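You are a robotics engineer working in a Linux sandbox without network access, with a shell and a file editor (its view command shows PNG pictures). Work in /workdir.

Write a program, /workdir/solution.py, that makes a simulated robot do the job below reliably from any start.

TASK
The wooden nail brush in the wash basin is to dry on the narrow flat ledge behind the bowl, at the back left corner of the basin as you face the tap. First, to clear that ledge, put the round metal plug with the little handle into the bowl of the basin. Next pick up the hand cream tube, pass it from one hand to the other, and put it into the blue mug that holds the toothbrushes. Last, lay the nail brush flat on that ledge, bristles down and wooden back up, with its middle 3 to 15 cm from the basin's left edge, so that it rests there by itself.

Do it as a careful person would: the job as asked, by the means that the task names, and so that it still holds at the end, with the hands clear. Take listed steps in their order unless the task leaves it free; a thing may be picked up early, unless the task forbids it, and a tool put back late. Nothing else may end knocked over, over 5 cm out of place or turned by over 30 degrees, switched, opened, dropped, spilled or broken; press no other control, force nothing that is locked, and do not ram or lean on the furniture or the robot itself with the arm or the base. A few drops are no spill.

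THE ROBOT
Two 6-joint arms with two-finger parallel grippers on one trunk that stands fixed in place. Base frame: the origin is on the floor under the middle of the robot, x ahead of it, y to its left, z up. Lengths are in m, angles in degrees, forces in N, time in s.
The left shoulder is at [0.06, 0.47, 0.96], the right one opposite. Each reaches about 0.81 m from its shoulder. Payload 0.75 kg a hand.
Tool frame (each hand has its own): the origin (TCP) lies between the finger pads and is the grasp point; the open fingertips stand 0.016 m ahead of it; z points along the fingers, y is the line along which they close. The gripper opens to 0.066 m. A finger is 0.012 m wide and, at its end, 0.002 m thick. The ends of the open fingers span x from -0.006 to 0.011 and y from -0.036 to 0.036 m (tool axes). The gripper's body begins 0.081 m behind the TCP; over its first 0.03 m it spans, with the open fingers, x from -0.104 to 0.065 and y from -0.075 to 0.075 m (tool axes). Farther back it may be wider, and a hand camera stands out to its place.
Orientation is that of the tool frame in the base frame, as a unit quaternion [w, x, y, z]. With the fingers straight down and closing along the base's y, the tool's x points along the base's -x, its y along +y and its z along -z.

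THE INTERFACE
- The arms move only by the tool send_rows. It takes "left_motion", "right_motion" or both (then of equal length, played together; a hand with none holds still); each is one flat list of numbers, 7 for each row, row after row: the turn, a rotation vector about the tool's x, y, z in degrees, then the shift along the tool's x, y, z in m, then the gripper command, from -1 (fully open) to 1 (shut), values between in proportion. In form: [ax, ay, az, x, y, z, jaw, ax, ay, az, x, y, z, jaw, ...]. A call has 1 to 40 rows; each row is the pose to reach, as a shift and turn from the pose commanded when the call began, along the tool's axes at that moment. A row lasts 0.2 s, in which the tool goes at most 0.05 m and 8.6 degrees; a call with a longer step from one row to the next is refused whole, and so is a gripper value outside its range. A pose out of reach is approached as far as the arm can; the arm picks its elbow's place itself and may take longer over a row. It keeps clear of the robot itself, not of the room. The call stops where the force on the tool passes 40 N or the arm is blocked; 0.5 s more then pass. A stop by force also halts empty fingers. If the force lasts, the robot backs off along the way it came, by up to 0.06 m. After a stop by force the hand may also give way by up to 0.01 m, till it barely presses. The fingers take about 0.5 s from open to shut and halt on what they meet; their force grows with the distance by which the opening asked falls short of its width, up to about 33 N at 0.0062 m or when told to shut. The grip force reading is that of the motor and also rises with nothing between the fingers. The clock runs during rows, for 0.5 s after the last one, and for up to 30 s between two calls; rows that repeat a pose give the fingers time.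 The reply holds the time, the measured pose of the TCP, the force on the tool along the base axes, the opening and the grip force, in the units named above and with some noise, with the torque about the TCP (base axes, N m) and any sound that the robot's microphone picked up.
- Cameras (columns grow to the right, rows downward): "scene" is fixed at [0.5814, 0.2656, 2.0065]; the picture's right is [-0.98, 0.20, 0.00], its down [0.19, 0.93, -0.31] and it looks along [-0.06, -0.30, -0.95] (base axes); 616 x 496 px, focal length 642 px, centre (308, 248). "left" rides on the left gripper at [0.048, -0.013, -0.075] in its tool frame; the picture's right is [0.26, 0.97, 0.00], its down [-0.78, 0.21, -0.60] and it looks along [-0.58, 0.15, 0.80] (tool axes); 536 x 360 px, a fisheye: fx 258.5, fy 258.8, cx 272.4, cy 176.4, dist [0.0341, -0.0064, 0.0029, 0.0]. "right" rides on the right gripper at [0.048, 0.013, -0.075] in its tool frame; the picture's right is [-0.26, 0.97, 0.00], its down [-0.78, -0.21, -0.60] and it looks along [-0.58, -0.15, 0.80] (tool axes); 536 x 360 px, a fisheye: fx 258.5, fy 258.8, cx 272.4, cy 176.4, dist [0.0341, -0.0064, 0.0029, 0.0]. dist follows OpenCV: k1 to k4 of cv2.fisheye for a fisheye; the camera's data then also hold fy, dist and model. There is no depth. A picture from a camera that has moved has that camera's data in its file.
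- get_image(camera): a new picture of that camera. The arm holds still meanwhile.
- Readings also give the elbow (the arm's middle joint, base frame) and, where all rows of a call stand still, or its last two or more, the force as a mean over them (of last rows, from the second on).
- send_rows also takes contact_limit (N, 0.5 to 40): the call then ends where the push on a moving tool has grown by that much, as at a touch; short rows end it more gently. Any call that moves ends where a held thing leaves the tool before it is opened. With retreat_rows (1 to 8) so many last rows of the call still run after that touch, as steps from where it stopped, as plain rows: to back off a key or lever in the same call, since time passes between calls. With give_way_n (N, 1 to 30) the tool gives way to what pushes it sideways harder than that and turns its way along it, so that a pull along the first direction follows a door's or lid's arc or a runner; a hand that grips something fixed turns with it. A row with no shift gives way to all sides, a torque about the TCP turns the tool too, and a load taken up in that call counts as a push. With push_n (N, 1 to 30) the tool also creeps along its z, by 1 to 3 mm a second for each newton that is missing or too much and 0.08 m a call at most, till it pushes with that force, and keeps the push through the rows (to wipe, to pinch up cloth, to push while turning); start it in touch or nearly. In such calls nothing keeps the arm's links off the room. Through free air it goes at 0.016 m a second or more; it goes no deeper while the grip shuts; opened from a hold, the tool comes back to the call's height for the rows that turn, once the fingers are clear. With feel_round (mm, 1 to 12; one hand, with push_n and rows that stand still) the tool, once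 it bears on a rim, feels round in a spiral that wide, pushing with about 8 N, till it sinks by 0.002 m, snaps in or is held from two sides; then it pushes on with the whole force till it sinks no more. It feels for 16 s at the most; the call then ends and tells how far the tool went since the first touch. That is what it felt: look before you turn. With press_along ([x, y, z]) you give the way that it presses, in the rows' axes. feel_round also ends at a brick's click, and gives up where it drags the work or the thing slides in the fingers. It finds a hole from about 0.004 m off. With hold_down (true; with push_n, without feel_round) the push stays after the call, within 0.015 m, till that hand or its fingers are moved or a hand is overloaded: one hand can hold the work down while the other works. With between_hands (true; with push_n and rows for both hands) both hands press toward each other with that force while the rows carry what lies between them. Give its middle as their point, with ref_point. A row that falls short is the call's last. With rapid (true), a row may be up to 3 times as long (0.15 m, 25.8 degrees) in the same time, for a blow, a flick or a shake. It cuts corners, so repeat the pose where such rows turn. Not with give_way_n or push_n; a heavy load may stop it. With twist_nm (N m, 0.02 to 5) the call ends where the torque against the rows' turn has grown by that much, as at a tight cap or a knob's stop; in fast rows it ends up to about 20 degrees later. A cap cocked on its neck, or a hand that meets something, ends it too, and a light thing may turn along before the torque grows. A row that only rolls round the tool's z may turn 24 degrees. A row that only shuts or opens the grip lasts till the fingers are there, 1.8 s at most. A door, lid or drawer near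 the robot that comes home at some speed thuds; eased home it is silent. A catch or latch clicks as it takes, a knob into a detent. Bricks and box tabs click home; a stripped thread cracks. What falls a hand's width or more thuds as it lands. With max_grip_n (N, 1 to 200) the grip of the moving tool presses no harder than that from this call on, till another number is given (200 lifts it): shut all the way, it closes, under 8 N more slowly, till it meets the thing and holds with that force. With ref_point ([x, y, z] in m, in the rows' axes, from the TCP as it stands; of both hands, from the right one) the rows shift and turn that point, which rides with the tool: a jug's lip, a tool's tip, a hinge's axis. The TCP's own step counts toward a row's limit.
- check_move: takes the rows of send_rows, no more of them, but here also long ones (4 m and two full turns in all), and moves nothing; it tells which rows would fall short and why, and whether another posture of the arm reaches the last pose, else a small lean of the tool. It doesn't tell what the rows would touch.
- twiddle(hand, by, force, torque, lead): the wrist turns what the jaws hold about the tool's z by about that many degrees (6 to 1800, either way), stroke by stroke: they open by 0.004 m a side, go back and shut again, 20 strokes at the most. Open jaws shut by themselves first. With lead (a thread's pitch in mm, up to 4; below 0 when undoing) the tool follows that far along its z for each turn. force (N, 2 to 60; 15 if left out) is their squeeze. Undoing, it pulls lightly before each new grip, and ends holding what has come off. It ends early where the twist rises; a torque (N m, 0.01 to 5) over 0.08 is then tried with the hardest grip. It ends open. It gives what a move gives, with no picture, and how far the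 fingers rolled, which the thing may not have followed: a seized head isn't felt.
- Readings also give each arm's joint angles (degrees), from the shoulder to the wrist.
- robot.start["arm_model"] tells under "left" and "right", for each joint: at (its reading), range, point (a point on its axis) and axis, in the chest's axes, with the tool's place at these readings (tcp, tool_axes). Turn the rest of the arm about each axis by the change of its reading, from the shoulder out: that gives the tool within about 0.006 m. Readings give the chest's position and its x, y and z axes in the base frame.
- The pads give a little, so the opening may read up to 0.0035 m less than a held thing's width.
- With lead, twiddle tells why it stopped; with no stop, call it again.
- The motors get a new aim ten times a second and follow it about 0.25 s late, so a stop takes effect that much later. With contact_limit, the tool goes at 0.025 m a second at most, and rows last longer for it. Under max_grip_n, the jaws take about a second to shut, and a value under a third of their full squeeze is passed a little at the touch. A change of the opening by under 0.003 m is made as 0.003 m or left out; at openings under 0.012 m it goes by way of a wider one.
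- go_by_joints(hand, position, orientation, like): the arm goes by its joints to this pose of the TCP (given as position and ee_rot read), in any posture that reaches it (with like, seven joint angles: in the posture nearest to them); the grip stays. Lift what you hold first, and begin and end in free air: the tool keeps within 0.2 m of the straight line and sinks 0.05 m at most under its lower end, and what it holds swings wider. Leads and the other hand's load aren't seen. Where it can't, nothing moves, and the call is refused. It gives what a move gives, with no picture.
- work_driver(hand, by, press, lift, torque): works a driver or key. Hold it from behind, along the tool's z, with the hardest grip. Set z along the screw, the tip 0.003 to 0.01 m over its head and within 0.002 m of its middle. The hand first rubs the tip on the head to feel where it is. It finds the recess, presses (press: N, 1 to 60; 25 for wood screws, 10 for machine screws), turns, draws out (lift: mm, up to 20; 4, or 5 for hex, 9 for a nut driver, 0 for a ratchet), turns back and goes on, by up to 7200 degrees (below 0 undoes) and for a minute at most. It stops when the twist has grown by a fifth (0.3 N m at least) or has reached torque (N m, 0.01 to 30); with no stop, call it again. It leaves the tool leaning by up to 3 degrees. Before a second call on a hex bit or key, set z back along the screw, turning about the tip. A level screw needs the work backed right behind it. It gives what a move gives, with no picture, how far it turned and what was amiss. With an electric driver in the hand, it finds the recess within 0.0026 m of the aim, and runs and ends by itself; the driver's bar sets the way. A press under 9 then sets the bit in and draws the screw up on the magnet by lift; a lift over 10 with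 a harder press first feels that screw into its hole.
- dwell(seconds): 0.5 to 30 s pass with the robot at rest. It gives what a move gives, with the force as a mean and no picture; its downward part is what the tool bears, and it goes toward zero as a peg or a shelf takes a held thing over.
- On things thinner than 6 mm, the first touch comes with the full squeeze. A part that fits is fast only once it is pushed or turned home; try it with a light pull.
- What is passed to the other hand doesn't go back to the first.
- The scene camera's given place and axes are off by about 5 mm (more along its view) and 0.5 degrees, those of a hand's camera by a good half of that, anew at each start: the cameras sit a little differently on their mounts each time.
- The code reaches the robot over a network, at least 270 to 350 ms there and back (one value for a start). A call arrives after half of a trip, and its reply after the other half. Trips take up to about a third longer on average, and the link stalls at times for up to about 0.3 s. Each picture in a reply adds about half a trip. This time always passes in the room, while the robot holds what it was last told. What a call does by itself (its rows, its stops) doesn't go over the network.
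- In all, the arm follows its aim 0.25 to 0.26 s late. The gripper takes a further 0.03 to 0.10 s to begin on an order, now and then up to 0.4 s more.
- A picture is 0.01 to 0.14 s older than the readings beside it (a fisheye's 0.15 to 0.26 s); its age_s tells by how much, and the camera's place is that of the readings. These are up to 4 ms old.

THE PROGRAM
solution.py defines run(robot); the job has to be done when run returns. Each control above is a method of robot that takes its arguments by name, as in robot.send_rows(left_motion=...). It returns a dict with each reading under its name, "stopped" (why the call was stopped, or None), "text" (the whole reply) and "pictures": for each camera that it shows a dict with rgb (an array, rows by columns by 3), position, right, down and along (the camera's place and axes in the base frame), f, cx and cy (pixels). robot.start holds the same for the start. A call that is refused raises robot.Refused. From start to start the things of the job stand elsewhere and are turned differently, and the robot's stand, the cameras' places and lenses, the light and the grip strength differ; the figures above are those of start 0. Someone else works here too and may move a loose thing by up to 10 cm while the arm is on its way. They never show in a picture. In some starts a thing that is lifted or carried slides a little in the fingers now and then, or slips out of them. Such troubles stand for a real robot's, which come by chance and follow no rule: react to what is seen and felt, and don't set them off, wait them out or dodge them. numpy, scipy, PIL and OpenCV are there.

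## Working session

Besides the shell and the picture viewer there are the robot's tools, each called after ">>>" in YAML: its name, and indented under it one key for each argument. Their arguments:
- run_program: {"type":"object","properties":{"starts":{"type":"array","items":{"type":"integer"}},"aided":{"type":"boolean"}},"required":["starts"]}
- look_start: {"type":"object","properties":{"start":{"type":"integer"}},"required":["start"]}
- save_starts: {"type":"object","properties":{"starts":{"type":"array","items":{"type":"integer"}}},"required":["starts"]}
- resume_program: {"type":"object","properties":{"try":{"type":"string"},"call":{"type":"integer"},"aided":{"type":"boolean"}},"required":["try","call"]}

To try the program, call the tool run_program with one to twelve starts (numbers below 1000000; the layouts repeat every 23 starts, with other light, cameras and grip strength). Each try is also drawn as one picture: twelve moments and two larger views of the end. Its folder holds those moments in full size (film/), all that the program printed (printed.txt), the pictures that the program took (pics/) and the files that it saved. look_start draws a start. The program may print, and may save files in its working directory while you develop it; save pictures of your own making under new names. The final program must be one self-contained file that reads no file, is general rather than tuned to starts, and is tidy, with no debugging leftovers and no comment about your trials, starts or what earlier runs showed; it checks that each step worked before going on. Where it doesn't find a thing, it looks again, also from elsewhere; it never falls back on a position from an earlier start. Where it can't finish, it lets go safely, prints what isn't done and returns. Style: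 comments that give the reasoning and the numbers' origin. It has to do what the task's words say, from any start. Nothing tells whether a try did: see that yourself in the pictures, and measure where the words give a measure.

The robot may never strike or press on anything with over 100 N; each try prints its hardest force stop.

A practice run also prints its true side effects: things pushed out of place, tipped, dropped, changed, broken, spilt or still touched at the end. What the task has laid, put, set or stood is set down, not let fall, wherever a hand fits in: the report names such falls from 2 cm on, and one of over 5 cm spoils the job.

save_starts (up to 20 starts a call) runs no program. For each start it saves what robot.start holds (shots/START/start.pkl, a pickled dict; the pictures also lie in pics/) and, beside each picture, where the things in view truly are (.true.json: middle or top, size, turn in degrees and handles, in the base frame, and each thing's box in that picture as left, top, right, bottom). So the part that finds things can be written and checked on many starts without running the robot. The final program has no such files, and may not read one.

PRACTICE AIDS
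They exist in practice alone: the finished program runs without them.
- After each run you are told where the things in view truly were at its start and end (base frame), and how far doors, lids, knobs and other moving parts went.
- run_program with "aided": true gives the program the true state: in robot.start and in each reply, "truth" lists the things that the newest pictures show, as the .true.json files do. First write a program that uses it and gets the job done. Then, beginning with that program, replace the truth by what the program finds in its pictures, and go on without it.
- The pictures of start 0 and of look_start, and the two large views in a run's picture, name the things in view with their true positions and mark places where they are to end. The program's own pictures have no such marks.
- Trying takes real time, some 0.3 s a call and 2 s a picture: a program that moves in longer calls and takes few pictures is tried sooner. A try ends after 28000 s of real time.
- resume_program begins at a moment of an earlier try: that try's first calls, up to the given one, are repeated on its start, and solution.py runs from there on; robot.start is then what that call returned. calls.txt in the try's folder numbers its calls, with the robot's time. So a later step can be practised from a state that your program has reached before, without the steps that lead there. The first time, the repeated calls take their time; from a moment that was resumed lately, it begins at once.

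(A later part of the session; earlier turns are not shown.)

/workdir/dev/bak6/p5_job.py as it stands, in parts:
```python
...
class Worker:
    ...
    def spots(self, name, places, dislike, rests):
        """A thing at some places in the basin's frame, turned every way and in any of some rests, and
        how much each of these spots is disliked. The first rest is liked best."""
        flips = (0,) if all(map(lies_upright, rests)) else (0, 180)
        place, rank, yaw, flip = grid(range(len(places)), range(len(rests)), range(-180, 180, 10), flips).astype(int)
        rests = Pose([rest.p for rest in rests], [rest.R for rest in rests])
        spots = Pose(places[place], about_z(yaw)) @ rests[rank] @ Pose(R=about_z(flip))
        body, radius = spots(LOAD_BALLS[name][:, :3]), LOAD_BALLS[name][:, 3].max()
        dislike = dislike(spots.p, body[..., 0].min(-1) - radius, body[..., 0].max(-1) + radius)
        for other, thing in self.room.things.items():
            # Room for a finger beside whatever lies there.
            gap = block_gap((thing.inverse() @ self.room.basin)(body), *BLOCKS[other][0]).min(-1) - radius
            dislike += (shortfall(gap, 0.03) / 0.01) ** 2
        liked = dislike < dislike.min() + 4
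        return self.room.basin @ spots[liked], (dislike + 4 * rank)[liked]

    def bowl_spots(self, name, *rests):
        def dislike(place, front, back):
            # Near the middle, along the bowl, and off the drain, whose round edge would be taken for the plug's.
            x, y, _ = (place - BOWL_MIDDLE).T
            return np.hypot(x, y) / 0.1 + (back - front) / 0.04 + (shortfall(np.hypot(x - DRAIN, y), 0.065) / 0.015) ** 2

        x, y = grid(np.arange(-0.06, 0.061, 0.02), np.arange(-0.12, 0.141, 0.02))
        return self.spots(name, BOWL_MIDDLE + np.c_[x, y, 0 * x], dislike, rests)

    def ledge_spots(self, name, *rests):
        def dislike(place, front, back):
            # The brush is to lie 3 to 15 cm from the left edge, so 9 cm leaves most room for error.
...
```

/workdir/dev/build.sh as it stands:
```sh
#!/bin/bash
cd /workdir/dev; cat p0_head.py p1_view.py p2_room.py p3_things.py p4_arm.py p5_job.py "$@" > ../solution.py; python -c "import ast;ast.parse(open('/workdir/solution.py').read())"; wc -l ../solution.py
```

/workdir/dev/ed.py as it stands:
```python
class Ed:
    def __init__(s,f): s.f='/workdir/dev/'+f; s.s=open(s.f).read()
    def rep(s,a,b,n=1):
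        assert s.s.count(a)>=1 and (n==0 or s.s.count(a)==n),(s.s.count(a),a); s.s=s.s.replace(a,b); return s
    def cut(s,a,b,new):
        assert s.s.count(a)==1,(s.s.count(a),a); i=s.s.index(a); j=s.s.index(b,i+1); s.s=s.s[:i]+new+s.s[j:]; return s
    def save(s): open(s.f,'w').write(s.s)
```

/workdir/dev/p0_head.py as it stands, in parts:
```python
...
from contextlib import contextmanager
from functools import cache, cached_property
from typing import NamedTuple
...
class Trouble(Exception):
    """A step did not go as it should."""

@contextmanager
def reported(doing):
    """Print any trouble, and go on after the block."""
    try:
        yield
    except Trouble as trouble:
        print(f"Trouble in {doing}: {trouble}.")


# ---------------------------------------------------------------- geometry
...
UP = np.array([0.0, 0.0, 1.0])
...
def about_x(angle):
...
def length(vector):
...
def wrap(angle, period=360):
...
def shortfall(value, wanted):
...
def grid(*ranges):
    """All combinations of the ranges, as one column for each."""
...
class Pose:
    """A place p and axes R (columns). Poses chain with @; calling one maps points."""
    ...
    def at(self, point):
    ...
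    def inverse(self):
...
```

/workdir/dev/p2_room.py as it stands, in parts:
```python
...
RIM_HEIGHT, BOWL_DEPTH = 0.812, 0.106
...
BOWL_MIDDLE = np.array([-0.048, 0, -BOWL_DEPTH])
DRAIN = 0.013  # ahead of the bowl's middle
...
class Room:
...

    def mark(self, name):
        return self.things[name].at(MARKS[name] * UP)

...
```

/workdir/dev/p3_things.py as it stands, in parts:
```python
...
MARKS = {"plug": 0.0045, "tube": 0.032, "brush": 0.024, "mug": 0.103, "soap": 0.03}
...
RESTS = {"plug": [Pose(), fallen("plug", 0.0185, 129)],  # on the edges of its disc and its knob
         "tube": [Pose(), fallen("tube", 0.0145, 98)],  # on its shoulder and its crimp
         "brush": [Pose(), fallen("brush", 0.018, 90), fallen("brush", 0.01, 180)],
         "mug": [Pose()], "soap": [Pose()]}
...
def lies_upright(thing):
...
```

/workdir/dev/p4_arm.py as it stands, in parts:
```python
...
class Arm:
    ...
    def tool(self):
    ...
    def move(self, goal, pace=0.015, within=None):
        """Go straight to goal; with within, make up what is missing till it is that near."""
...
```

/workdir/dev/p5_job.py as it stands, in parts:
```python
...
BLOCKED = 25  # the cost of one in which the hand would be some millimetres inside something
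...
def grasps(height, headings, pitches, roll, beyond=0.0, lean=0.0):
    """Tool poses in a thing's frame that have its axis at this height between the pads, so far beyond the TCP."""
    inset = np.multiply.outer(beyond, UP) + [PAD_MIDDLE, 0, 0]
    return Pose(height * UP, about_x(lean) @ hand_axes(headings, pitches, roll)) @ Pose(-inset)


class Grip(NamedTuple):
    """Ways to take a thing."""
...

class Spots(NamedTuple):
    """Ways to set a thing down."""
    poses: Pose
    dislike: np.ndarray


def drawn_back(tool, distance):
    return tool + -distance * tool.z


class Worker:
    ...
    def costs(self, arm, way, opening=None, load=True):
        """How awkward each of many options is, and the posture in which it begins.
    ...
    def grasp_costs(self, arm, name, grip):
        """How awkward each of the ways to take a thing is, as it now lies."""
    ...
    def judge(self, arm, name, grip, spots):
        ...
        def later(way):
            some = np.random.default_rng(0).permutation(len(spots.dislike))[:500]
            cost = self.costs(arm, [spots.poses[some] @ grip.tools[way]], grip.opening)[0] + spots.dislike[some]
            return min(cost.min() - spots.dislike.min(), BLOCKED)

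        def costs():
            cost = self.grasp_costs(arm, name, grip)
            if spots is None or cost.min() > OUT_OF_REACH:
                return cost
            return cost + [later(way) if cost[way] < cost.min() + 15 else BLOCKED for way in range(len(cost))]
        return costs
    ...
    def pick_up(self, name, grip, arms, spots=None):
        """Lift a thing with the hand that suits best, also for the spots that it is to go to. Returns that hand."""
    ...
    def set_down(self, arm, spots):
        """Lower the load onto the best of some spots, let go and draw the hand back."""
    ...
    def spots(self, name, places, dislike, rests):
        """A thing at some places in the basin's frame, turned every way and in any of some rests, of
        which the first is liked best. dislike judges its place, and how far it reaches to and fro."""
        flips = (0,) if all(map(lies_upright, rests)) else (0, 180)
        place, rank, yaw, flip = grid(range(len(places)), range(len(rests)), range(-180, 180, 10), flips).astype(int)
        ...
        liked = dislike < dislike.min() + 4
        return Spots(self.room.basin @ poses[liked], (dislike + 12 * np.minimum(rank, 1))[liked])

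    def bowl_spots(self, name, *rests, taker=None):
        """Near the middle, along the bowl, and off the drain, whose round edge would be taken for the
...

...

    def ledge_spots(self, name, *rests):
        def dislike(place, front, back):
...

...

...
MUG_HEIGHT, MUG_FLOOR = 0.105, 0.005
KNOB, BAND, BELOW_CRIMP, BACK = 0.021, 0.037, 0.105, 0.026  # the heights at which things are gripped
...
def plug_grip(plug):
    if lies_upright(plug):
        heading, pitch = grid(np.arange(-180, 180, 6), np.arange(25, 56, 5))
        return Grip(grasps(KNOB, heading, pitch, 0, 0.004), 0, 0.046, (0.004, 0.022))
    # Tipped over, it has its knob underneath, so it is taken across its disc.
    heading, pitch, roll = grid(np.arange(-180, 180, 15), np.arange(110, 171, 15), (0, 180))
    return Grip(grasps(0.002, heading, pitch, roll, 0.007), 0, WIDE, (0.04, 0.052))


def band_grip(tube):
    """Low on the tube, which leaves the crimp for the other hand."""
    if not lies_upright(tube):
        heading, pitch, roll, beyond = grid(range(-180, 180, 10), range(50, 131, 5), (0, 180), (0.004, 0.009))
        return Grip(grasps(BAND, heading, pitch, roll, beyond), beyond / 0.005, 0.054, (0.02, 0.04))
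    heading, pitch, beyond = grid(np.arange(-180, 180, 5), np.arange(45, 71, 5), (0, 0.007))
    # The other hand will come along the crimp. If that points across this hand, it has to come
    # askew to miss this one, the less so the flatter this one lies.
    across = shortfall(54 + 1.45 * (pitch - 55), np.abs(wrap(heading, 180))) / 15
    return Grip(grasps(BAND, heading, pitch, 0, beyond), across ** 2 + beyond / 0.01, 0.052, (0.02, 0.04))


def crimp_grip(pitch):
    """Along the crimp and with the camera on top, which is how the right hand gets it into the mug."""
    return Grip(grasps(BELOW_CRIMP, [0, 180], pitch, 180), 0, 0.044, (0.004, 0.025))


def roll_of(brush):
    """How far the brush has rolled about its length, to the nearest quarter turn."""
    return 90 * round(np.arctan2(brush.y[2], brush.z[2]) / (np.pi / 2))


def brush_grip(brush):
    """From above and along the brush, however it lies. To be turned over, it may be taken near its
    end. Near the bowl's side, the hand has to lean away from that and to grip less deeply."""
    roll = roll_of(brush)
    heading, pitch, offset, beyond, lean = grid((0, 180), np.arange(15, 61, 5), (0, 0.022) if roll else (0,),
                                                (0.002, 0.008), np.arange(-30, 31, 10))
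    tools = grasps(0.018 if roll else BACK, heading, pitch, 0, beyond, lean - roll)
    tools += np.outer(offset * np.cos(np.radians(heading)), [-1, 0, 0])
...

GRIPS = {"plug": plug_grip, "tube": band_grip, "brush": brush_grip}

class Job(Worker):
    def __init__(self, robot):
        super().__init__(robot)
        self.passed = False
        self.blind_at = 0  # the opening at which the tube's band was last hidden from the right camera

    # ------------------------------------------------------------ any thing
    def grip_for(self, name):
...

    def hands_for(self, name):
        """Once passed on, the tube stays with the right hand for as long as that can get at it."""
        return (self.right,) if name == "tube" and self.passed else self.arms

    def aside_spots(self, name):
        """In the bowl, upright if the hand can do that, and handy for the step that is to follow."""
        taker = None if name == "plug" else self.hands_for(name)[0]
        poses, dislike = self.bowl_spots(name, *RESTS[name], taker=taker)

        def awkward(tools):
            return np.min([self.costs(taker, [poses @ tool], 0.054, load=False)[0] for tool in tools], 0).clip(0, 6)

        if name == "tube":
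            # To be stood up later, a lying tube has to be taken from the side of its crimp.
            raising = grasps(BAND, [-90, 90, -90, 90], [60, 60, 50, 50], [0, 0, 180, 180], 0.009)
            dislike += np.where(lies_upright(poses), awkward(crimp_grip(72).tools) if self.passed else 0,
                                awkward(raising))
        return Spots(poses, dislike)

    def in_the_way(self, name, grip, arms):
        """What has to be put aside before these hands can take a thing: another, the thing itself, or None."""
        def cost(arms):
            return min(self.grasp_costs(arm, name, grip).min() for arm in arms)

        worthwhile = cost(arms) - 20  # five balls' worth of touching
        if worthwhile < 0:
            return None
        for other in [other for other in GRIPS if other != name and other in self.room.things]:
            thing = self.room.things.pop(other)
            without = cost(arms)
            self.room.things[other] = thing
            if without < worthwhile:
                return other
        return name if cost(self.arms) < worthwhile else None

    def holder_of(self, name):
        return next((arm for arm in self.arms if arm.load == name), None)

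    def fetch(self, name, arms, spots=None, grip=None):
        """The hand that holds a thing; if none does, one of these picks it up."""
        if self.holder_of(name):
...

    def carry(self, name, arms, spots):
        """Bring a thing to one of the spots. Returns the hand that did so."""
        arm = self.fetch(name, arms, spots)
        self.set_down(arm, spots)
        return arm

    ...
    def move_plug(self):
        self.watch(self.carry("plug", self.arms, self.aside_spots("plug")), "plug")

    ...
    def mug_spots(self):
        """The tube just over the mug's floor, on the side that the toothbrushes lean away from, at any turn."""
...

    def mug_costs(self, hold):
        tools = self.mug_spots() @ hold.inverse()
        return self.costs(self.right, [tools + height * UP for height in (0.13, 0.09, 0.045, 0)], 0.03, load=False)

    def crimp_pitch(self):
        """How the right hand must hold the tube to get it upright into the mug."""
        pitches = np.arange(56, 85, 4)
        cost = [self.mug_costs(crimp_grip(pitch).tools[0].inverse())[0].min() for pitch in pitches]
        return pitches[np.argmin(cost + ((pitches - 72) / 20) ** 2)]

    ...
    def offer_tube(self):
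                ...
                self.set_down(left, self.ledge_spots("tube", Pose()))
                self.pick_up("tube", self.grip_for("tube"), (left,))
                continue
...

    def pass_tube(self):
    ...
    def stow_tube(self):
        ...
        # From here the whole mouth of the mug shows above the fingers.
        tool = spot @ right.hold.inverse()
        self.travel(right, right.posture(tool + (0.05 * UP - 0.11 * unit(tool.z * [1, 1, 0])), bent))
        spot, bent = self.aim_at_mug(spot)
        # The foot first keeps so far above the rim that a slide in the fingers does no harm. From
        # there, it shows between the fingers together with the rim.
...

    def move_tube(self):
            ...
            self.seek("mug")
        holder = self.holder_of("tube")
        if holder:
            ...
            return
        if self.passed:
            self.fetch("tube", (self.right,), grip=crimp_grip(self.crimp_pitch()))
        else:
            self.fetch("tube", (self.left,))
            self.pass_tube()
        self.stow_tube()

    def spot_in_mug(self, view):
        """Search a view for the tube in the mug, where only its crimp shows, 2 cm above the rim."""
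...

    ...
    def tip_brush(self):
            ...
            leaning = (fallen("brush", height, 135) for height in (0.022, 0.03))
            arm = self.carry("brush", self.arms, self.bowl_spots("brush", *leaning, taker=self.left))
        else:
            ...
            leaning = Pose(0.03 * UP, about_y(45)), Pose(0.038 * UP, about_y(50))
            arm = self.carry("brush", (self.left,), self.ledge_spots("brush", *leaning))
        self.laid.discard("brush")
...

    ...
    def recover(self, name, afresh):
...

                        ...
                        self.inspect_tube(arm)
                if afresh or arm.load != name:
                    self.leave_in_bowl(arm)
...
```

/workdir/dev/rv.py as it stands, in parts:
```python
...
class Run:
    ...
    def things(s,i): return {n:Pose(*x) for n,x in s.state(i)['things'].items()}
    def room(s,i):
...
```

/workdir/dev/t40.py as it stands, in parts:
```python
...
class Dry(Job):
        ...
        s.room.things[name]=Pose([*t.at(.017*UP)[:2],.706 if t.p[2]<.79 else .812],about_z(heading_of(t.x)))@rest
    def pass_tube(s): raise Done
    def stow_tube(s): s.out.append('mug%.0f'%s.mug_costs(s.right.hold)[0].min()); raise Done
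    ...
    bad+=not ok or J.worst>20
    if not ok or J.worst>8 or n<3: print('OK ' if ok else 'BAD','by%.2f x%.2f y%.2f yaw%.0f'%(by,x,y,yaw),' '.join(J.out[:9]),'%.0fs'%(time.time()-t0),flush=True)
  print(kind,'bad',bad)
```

```bash
cd /workdir/dev; export OMP_NUM_THREADS=1 OPENBLAS_NUM_THREADS=1; python - <<'E'
from ed import Ed
e=Ed('p5_job.py')
e.cut('''def band_grip(tube):''','''def roll_of(''','''def band_grip(tube):
    """Low on the tube, which leaves the crimp for the other hand."""
    if lies_upright(tube):
        heading, pitch, beyond = grid(range(-180, 180, 5), range(45, 71, 5), (0, 0.007))
    else:
        heading, pitch, beyond = grid(range(-180, 180, 10), range(60, 101, 5), (0.004, 0.009))
    # The other hand will come along the crimp. If that points across this hand, it has to come
    # askew to miss this one, the less so the flatter this one lies.
    across = shortfall(54 + 1.45 * (pitch - 55), np.abs(wrap(heading, 180))) / 15
    return Grip(grasps(BAND, heading, pitch, 0, beyond), across ** 2 + beyond / 0.01, 0.052, (0.02, 0.04))


def any_tube_grip(tube):
    """For a tube that is only to be shifted, and may lie tight against something."""
    if lies_upright(tube):
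        return band_grip(tube)
    height, heading, pitch, roll = grid((0.012, BAND, 0.062), range(-180, 180, 15), range(50, 131, 10), (0, 180))
    return Grip(grasps(height, heading, pitch, roll, 0.009), np.abs(height - BAND) / 0.01, 0.056, (0.02, 0.044))


def crimp_grip(tube, pitch):
    """High on the tube and with the camera on top, which is how the right hand gets it into the mug."""
    if lies_upright(tube):
        return Grip(grasps(BELOW_CRIMP, [0, 180], pitch, 180), 0, 0.044, (0.004, 0.025))
    # Lying, it can only be pinched by its narrow sides, with the very fingertips.
    return Grip(grasps(0.092, [-90, 90], pitch, 180, 0.01), 0, 0.062, (0.03, 0.048))


''')
e.rep('"tube": band_grip, "brush"','"tube": any_tube_grip, "brush"')
e.rep('''    return Pose(height * UP, about_x(lean)''','''    return Pose(np.multiply.outer(height, UP), about_x(lean)''')
e.rep('''        self.passed = False
''','''        self.passed = False
        self.fetched = None  # the thing that was last taken for its step, rather than to be put aside
''')
e.cut('''    def hands_for(self, name):''','''    def carry(self''','''    def hands_for(self, name):
        """Once passed on, the tube stays with the right hand, unless it has rolled out of that hand's reach."""
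        kept = name == "tube" and self.passed and self.grasp_costs(self.right, name, self.grip_for(name)).min() < 50
        return (self.right,) if kept else self.arms

    def aside_spots(self, name):
        """Spots in the bowl from which a thing's step can go on."""
        if not (name == "tube" and self.passed):
            return self.bowl_spots(name, *RESTS[name], taker=None if name == "plug" else self.left)
        # Standing in the bowl, it would leave no room for a hand with its camera on top.
        poses, dislike = self.bowl_spots(name, RESTS[name][1], taker=self.right)
        pinch = crimp_grip(RESTS[name][1], self.crimp_pitch())
        cost = np.min([self.costs(self.right, [poses @ tool], pinch.opening, load=False)[0] for tool in pinch.tools], 0)
        return Spots(poses, dislike + cost)

    def in_the_way(self, name, grip, arms):
        """What has to be put aside before these hands can take a thing so: another, the thing itself, or None."""
        def cost(grip, arms):
            return min(self.grasp_costs(arm, name, grip).min() for arm in arms)

        worthwhile = cost(grip, arms) - 20  # five balls' worth of touching
        if worthwhile < 0:
            return None
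        gains = {name: worthwhile - cost(self.grip_for(name), self.hands_for(name))}
        for other in [other for other in GRIPS if other != name and other in self.room.things]:
            thing = self.room.things.pop(other)
            gains[other] = worthwhile - cost(grip, arms)
            self.room.things[other] = thing
        best = max(gains, key=gains.get)
        return best if gains[best] > 0 else None

    def put_aside(self, name, away_from):
        poses, dislike = self.aside_spots(name)
        if away_from != name:
            dislike += (shortfall(length(poses.at(MARKS[name] * UP) - self.room.mark(away_from)), 0.2) / 0.03) ** 2
        spots = Spots(poses, dislike)
        self.fetched = None
        self.set_down(self.pick_up(name, self.grip_for(name), self.hands_for(name), spots), spots)

    def fetch(self, name, arms, grip_for, spots=None):
        """The hand that holds a thing; if none does, one of these picks it up."""
        for arm in self.arms:
            if arm.load == name:
                return arm
        grip = grip_for(self.room.things[name])
        other = self.in_the_way(name, grip, arms)
        if other:
            self.put_aside(other, name)
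            raise Trouble(f"the {other} had to be put aside first")
        self.fetched = name
        return self.pick_up(name, grip, arms, spots)

''')
e.rep('''arm = self.fetch(name, arms, spots)''','''arm = self.fetch(name, arms, GRIPS[name], spots)''')
e.cut('''        holder = self.holder_of("tube")''','''    def spot_in_mug(''','''        if self.passed:
            self.fetch("tube", (self.right,), lambda tube: crimp_grip(tube, self.crimp_pitch()))
        else:
            self.fetch("tube", (self.left,), band_grip)
            self.pass_tube()
        self.stow_tube()

''')
e.rep('crimp_grip(pitch).tools[0]','crimp_grip(Pose(), pitch).tools[0]')
e.rep('''self.pick_up("tube", self.grip_for("tube"), (left,))''','''self.fetch("tube", (left,), band_grip)''')
e.rep('''if afresh or arm.load != name:''','''if afresh or arm.load != self.fetched:''')
e.rep('''np.arange(-180, 180, 6), np.arange(25, 56, 5))''','''range(-180, 180, 6), range(25, 56, 5))''').rep('''np.arange(-180, 180, 15), np.arange(110, 171, 15)''','''range(-180, 180, 15), range(110, 171, 15)''')
e.save()
E
sed -i "s/    def pass_tube(s): raise Done/    def pass_tube(s): t,g=s.plan_meeting(72); a=s.left.balls(s.left.posture(t@s.left.hold.inverse(),1),load=False); b=s.right.balls(s.right.posture(t@g,1),.044); s.out.append('meet tilt%.0f gap%.0f'%(angle_between(t.z,UP),1000*(b.distance(a.places)-a.radii).min())); raise Done/" t40.py
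python t40.py r1 20 > /tmp/o1 2>&1 & python t40.py l1 20 > /tmp/o2 2>&1; wait; cut -c1-230 /tmp/o1 /tmp/o2
```

```text
BAD by0.14 x0.42 y-0.15 yaw-174 r+t p12 c1 g5 -t98 p12 c1 g5 [tube had to be put aside first] r+t p22 c1 g5 -t98 p22 c1 g5 [tube had to be put aside first] r+t p32 c1 g6 -t98 p32 c1 g6 [tube had to be put aside first] 6s
BAD by0.04 x0.51 y0.03 yaw157 r+t p35 c5 g2 [right hand cannot set the tube] 1s
OK  by-0.01 x0.48 y-0.06 yaw-28 r+t p26 c14 g-1 mug120 0s
OK  by0.14 x0.40 y0.10 yaw9 l+t p2 c22 g-8 -t98 p2 c1 g5 [tube had to be put aside first] r+t p22 c22 g-1 mug137 2s
OK  by-0.01 x0.49 y-0.04 yaw-39 r+t p26 c14 g-1 mug120 0s
BAD by-0.01 x0.39 y0.14 yaw103 l+t p8 c0 g5 [left hand cannot set the tube ] 2s
OK  by-0.01 x0.54 y-0.15 yaw-59 r+t p18 c1 g5 -t98 p18 c0 g5 [tube had to be put aside first] r+t p26 c14 g-1 mug120 3s
OK  by-0.06 x0.41 y-0.14 yaw29 r+t p18 c1 g5 -t98 p18 c0 g5 [tube had to be put aside first] r+t p30 c13 g-1 mug111 4s
BAD by0.14 x0.50 y-0.10 yaw159 r+t p32 c2 g9 -t98 p32 c1 g9 [tube had to be put aside first] r+t p32 c2 g6 -t98 p32 c1 g6 [tube had to be put aside first] r+t p32 c1 g6 -t98 p32 c1 g6 [tube had to be put aside first] 6s
OK  by-0.01 x0.44 y-0.13 yaw46 r+t p28 c1 g9 -t98 p28 c0 g9 [tube had to be put aside first] r+t p26 c15 g-1 mug119 4s
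BAD by0.14 x0.53 y0.01 yaw-96 l+t p28 c0 g6 [left hand cannot set the tube ] 1s
OK  by0.14 x0.53 y0.17 yaw-84 l+t p17 c3 g1 -t98 p17 c3 g2 [tube had to be put aside first] r+t p22 c22 g-1 mug137 2s
BAD by-0.01 x0.51 y0.06 yaw-170 r+t p42 c25 g-5 [right hand cannot set the tube] 1s
OK  by0.04 x0.53 y-0.15 yaw-56 r+t p18 c1 g5 -t98 p18 c0 g5 [tube had to be put aside first] r+t p26 c14 g-1 mug121 2s
OK  by-0.06 x0.39 y-0.06 yaw31 r+t p30 c13 g-1 mug111 0s
OK  by-0.01 x0.54 y-0.15 yaw-43 r+t p18 c1 g5 -t98 p18 c0 g5 [tube had to be put aside first] r+t p26 c14 g-1 mug120 2s
OK  by-0.01 x0.47 y0.19 yaw99 l+t p35 c35 g-5 -t98 p35 c3 g2 [tube had to be put aside first] r+t p26 c14 g-1 mug119 2s
OK  by-0.01 x0.43 y-0.07 yaw131 r+t p2 c3 g1 -t98 p2 c0 g5 [tube had to be put aside first] r+t p26 c15 g-1 mug119 3s
OK  by0.04 x0.43 y-0.10 yaw137 r+t p2 c1 g5 -t98 p2 c0 g5 [tube had to be put aside first] r+t p26 c16 g-1 mug121 2s
OK  by0.14 x0.53 y0.08 yaw165 l+t p2 c5 g0 -t98 p2 c1 g5 [tube had to be put aside first] r+t p22 c22 g-1 mug137 2s
r1 bad 10
OK  by0.14 x0.42 y-0.15 yaw-174 l+t p18 c1 g5 meet tilt5 gap19 1s
OK  by0.04 x0.51 y0.03 yaw157 l+t p23 c19 g-2 meet tilt5 gap17 1s
OK  by-0.01 x0.48 y-0.06 yaw-28 r+t p48 c1 g7 -t0 p50 c1 g3 [tube had to be put aside first] l+t p45 c1 g11 meet tilt0 gap6 3s
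OK  by0.14 x0.40 y0.10 yaw9 l+t p3 c15 g-5 meet tilt7 gap35 1s
OK  by-0.01 x0.54 y-0.15 yaw-59 r+t p50 c14 g-3 -t0 p50 c0 g4 [tube had to be put aside first] l+t p45 c2 g15 meet tilt0 gap6 2s
BAD by-0.06 x0.41 y-0.14 yaw29 r+t p2 c0 g5 [right hand cannot set the tube] 1s
BAD by-0.01 x0.44 y-0.13 yaw46 r+t p8 c0 g5 -t98 p8 c0 g5 [tube had to be put aside first] r+t p38 c1 g6 -t98 p38 c0 g6 [tube had to be put aside first] r+t p38 c1 g6 -t98 p38 c0 g6 [tube had to be put aside first] 7s
BAD by0.04 x0.53 y-0.15 yaw-56 r+t p18 c1 g5 -t98 p18 c0 g5 [tube had to be put aside first] r+t p8 c1 g5 -t98 p8 c0 g5 [tube had to be put aside first] r+t p8 c1 g5 -t98 p8 c0 g5 [tube had to be put aside first] 8s
BAD by-0.01 x0.54 y-0.15 yaw-43 r+t p8 c1 g5 -t98 p8 c0 g5 [tube had to be put aside first] r+t p38 c1 g6 -t98 p38 c0 g6 [tube had to be put aside first] r+t p38 c1 g6 -t98 p38 c0 g6 [tube had to be put aside first] 7s
OK  by-0.01 x0.47 y0.19 yaw99 l+t p35 c35 g-5 -t98 p35 c4 g2 [tube had to be put aside first] l+t p10 c23 g-5 meet tilt8 gap34 2s
OK  by0.04 x0.43 y-0.10 yaw137 l+t p30 c17 g-4 meet tilt5 gap27 1s
l1 bad 5
```

```bash
cd /workdir/dev; export OMP_NUM_THREADS=1 OPENBLAS_NUM_THREADS=1; python - <<'E'
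from ed import Ed
Ed('p2_room.py').rep('''    def mark(self, name):''','''    @contextmanager
    def supposing(self, name, pose):
        """For the length of the block, a thing lies elsewhere; with None, it is gone."""
        things = self.things
        self.things = {other: thing for other, thing in {**things, name: pose}.items() if thing is not None}
        yield
        self.things = things

    def mark(self, name):''').save()
e=Ed('p5_job.py')
e.cut('''    def bowl_spots(self, name''','''    def ledge_spots(''','''    def bowl_spots(self, name, *rests):
        """Near the middle, along the bowl, and off the drain, whose round edge would be taken for the plug's."""
        def dislike(place, front, back):
            x, y, _ = (place - BOWL_MIDDLE).T
            drain = shortfall(np.hypot(x - DRAIN, y), 0.065)
            return np.hypot(x, y) / 0.1 + (back - front) / 0.04 + (drain / 0.015) ** 2

        x, y = grid(np.arange(-0.06, 0.061, 0.02), np.arange(-0.14, 0.141, 0.02))
        return self.spots(name, BOWL_MIDDLE + np.c_[x, y, 0 * x], dislike, rests)

''')
e.rep('(dislike + 12 * np.minimum(rank, 1))[liked]','(dislike + 4 * rank)[liked]')
e.rep('''class Spots(NamedTuple):
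    """Ways to set a thing down."""
    poses: Pose
    dislike: np.ndarray
''','''class Spots(NamedTuple):
    """Ways to set a thing down."""
    poses: Pose
    dislike: np.ndarray

    def sample(self, count):
        some = np.random.default_rng(0).permutation(len(self.dislike))[:count]
        return Spots(self.poses[some], self.dislike[some])
''')
e.cut('''            some = np.random.default_rng(0).permutation(len(spots.dislike))[:500]''','''        def costs():''','''            poses, dislike = spots.sample(600)
            cost = self.costs(arm, [poses @ grip.tools[way]], grip.opening)[0] + dislike
            return min(cost.min() - dislike.min(), 2 * BLOCKED)

''').rep('''if cost[way] < cost.min() + 15 else BLOCKED for way''','''if cost[way] < cost.min() + 15 else 2 * BLOCKED for way''')
e.cut('''    def aside_spots(self, name):''','''    def fetch(self''','''    def in_the_way(self, name, grip, arms):
        """What has to be put aside before these hands can take a thing so: another, the thing itself, or None."""
        def cost(grip, arms):
            return min(self.grasp_costs(arm, name, grip).min() for arm in arms)

        worthwhile = cost(grip, arms) - 20  # five balls' worth of touching
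        if worthwhile < 0:
            return None
        gains = {name: worthwhile - cost(self.grip_for(name), self.hands_for(name))}
        for other in GRIPS.keys() & self.room.things.keys() - {name}:
            with self.room.supposing(other, None):
                gains[other] = worthwhile - cost(grip, arms)
        best = max(gains, key=gains.get)
        return best if gains[best] > 0 else None

    def make_way(self, other, name, arms, grip_for):
        """Shift one thing to a spot in the bowl that lets these hands take another, or that same one."""
        spots = self.bowl_spots(other, *RESTS[other]).sample(600 if other == name else 1500)
        if other == name:
            for index, pose in enumerate(spots.poses):
                with self.room.supposing(name, pose):
                    spots.dislike[index] += min(self.grasp_costs(arm, name, grip_for(pose)).min() for arm in arms)
        else:
            room = length(spots.poses.at(MARKS[other] * UP) - self.room.mark(name))
            spots.dislike[:] += (shortfall(room, 0.2) / 0.03) ** 2
        self.fetched = None
        self.set_down(self.pick_up(other, self.grip_for(other), self.hands_for(other), spots), spots)

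''')
e.rep('''            self.put_aside(other, name)
''','''            self.make_way(other, name, arms, grip_for)
''')
e.rep('''self.carry("plug", self.arms, self.aside_spots("plug"))''','''self.carry("plug", self.arms, self.bowl_spots("plug", *RESTS["plug"]))''')
e.rep('''*leaning, taker=self.left))''','''*leaning))''')
e.rep('''        heading, pitch, beyond = grid(range(-180, 180, 10), range(60, 101, 5), (0.004, 0.009))''','''        heading, pitch, beyond = grid([*range(-120, -59, 10), *range(60, 121, 10)], range(60, 101, 5), (0.004, 0.009))''')
e.rep('''            self.fetch("tube", (self.right,), lambda tube: crimp_grip(tube, self.crimp_pitch()))''','''            self.fetch("tube", (self.right,), partial(crimp_grip, pitch=self.crimp_pitch()))''')
e.rep('''    def mug_costs(self, hold):
        tools = self.mug_spots() @ hold.inverse()
        return self.costs(self.right, [tools + height * UP for height in (0.13, 0.09, 0.045, 0)], 0.03, load=False)
''','''    def mug_costs(self, hold):
        tools = self.mug_spots() @ hold.inverse()
        way = [over_rim(tools + height * UP) for height in (0.13, 0.09, 0.045, 0)]
        return self.costs(self.right, way, 0.03, load=False)
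''')
e.rep('''        tool = spot @ right.hold.inverse()
        # The fingers reach about 8 mm below their middle, and must not come down on the rim.
        right.move(tool + shortfall(tool.p[2], RIM_HEIGHT + MUG_HEIGHT + 0.012) * UP, pace=0.006, within=0.005)
''','''        right.move(over_rim(spot @ right.hold.inverse()), pace=0.006, within=0.005)
''')
e.rep('''def roll_of(brush):''','''def over_rim(tool):
    """The fingers reach about 8 mm below their middle, and must not come down on the mug's rim."""
    return tool + shortfall(tool.p[..., 2:], RIM_HEIGHT + MUG_HEIGHT + 0.012) * UP


def roll_of(brush):''')
e.save()
Ed('p0_head.py').rep('import cache, cached_property','import cache, cached_property, partial').save()
E
sed -i 's/if not ok or J.worst>8 or n<3/if not ok or J.worst>16/' t40.py
timeout 560 python t40.py r1 20 > /tmp/o1 2>&1 & timeout 560 python t40.py l1 20 > /tmp/o2 2>&1; wait; cut -c1-230 /tmp/o1 /tmp/o2
```

```text
BAD by0.04 x0.51 y0.03 yaw157 r+t p35 c5 g2 [right hand cannot set the tube] 2s
OK  by0.14 x0.40 y0.10 yaw9 l+t p2 c22 g-8 -t98 p2 c2 g5 [tube had to be put aside first] r+t p18 c16 g-2 mug6 2s
BAD by-0.01 x0.39 y0.14 yaw103 l+t p28 c1 g6 [left hand cannot set the tube ] 2s
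BAD by0.14 x0.50 y-0.10 yaw159 r+t p32 c2 g9 -t98 p32 c1 g9 [tube had to be put aside first] r+t p32 c3 g6 -t98 p32 c1 g6 [tube had to be put aside first] r+t p32 c2 g6 -t98 p32 c1 g6 [tube had to be put aside first] 10s
BAD by-0.01 x0.51 y0.06 yaw-170 r+t p42 c25 g-5 [right hand cannot set the tube] 2s
OK  by-0.01 x0.47 y0.19 yaw99 l+t p35 c35 g-5 -t98 p35 c5 g2 [tube had to be put aside first] r+t p26 c18 g-1 mug1 2s
r1 bad 6
OK  by0.04 x0.51 y0.03 yaw157 l+t p23 c19 g-2 meet tilt5 gap17 1s
BAD by-0.06 x0.41 y-0.14 yaw29 r+t p2 c0 g5 -t98 p2 c10 g-1 [tube had to be put aside first] r+t p2 c0 g5 -t98 p2 c0 g5 [tube had to be put aside first] r+t p2 c0 g5 -t98 p2 c0 g5 [tube had to be put aside first] 169s
OK  by-0.01 x0.54 y-0.15 yaw-43 r+t p50 c9 g2 -t0 p50 c18 g-7 [tube had to be put aside first] l+t p45 c1 g18 meet tilt0 gap7 35s
OK  by-0.01 x0.47 y0.19 yaw99 l+t p26 c39 g-7 -t98 p26 c9 g0 [tube had to be put aside first] l+t p10 c11 g-0 meet tilt7 gap42 36s
```

```bash
cd /workdir/dev; ls; cat build.sh; wc -l p?_*.py
```

```text
aided.py
an.py
bak6
build.sh
cache.py
common.py
devdrop.py
devlog.py
devwrap.py
e1.py
e2.py
e3.py
ed.py
explib.py
fake.py
lg.py
lv.py
mkplan.py
mont.py
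old
p0_head.py
p1_view.py
p2_room.py
p3_things.py
p4_arm.py
p5_job.py
pk.py
pool.py
rv.py
t1.py
t10.py
t11.py
t12.py
t13.py
t14.py
t15.py
t16.py
t17.py
t18.py
t19.py
t2.py
t20.py
t21.py
t22.py
t23.py
t24.py
t25.py
t26.py
t27.py
t28.py
t29.py
t3.py
t30.py
t31.py
t32.py
t33.py
t34.py
t35.py
t36.py
t37.py
t38.py
t39.py
t4.py
t40.py
t41.py
t5.py
t6.py
t7.py
t8.py
x1.py
x2.py
#!/bin/bash
cd /workdir/dev; cat p0_head.py p1_view.py p2_room.py p3_things.py p4_arm.py p5_job.py "$@" > ../solution.py; python -c "import ast;ast.parse(open('/workdir/solution.py').read())"; wc -l ../solution.py
  131 p0_head.py
  192 p1_view.py
  124 p2_room.py
  249 p3_things.py
  253 p4_arm.py
  859 p5_job.py
 1808 total
```

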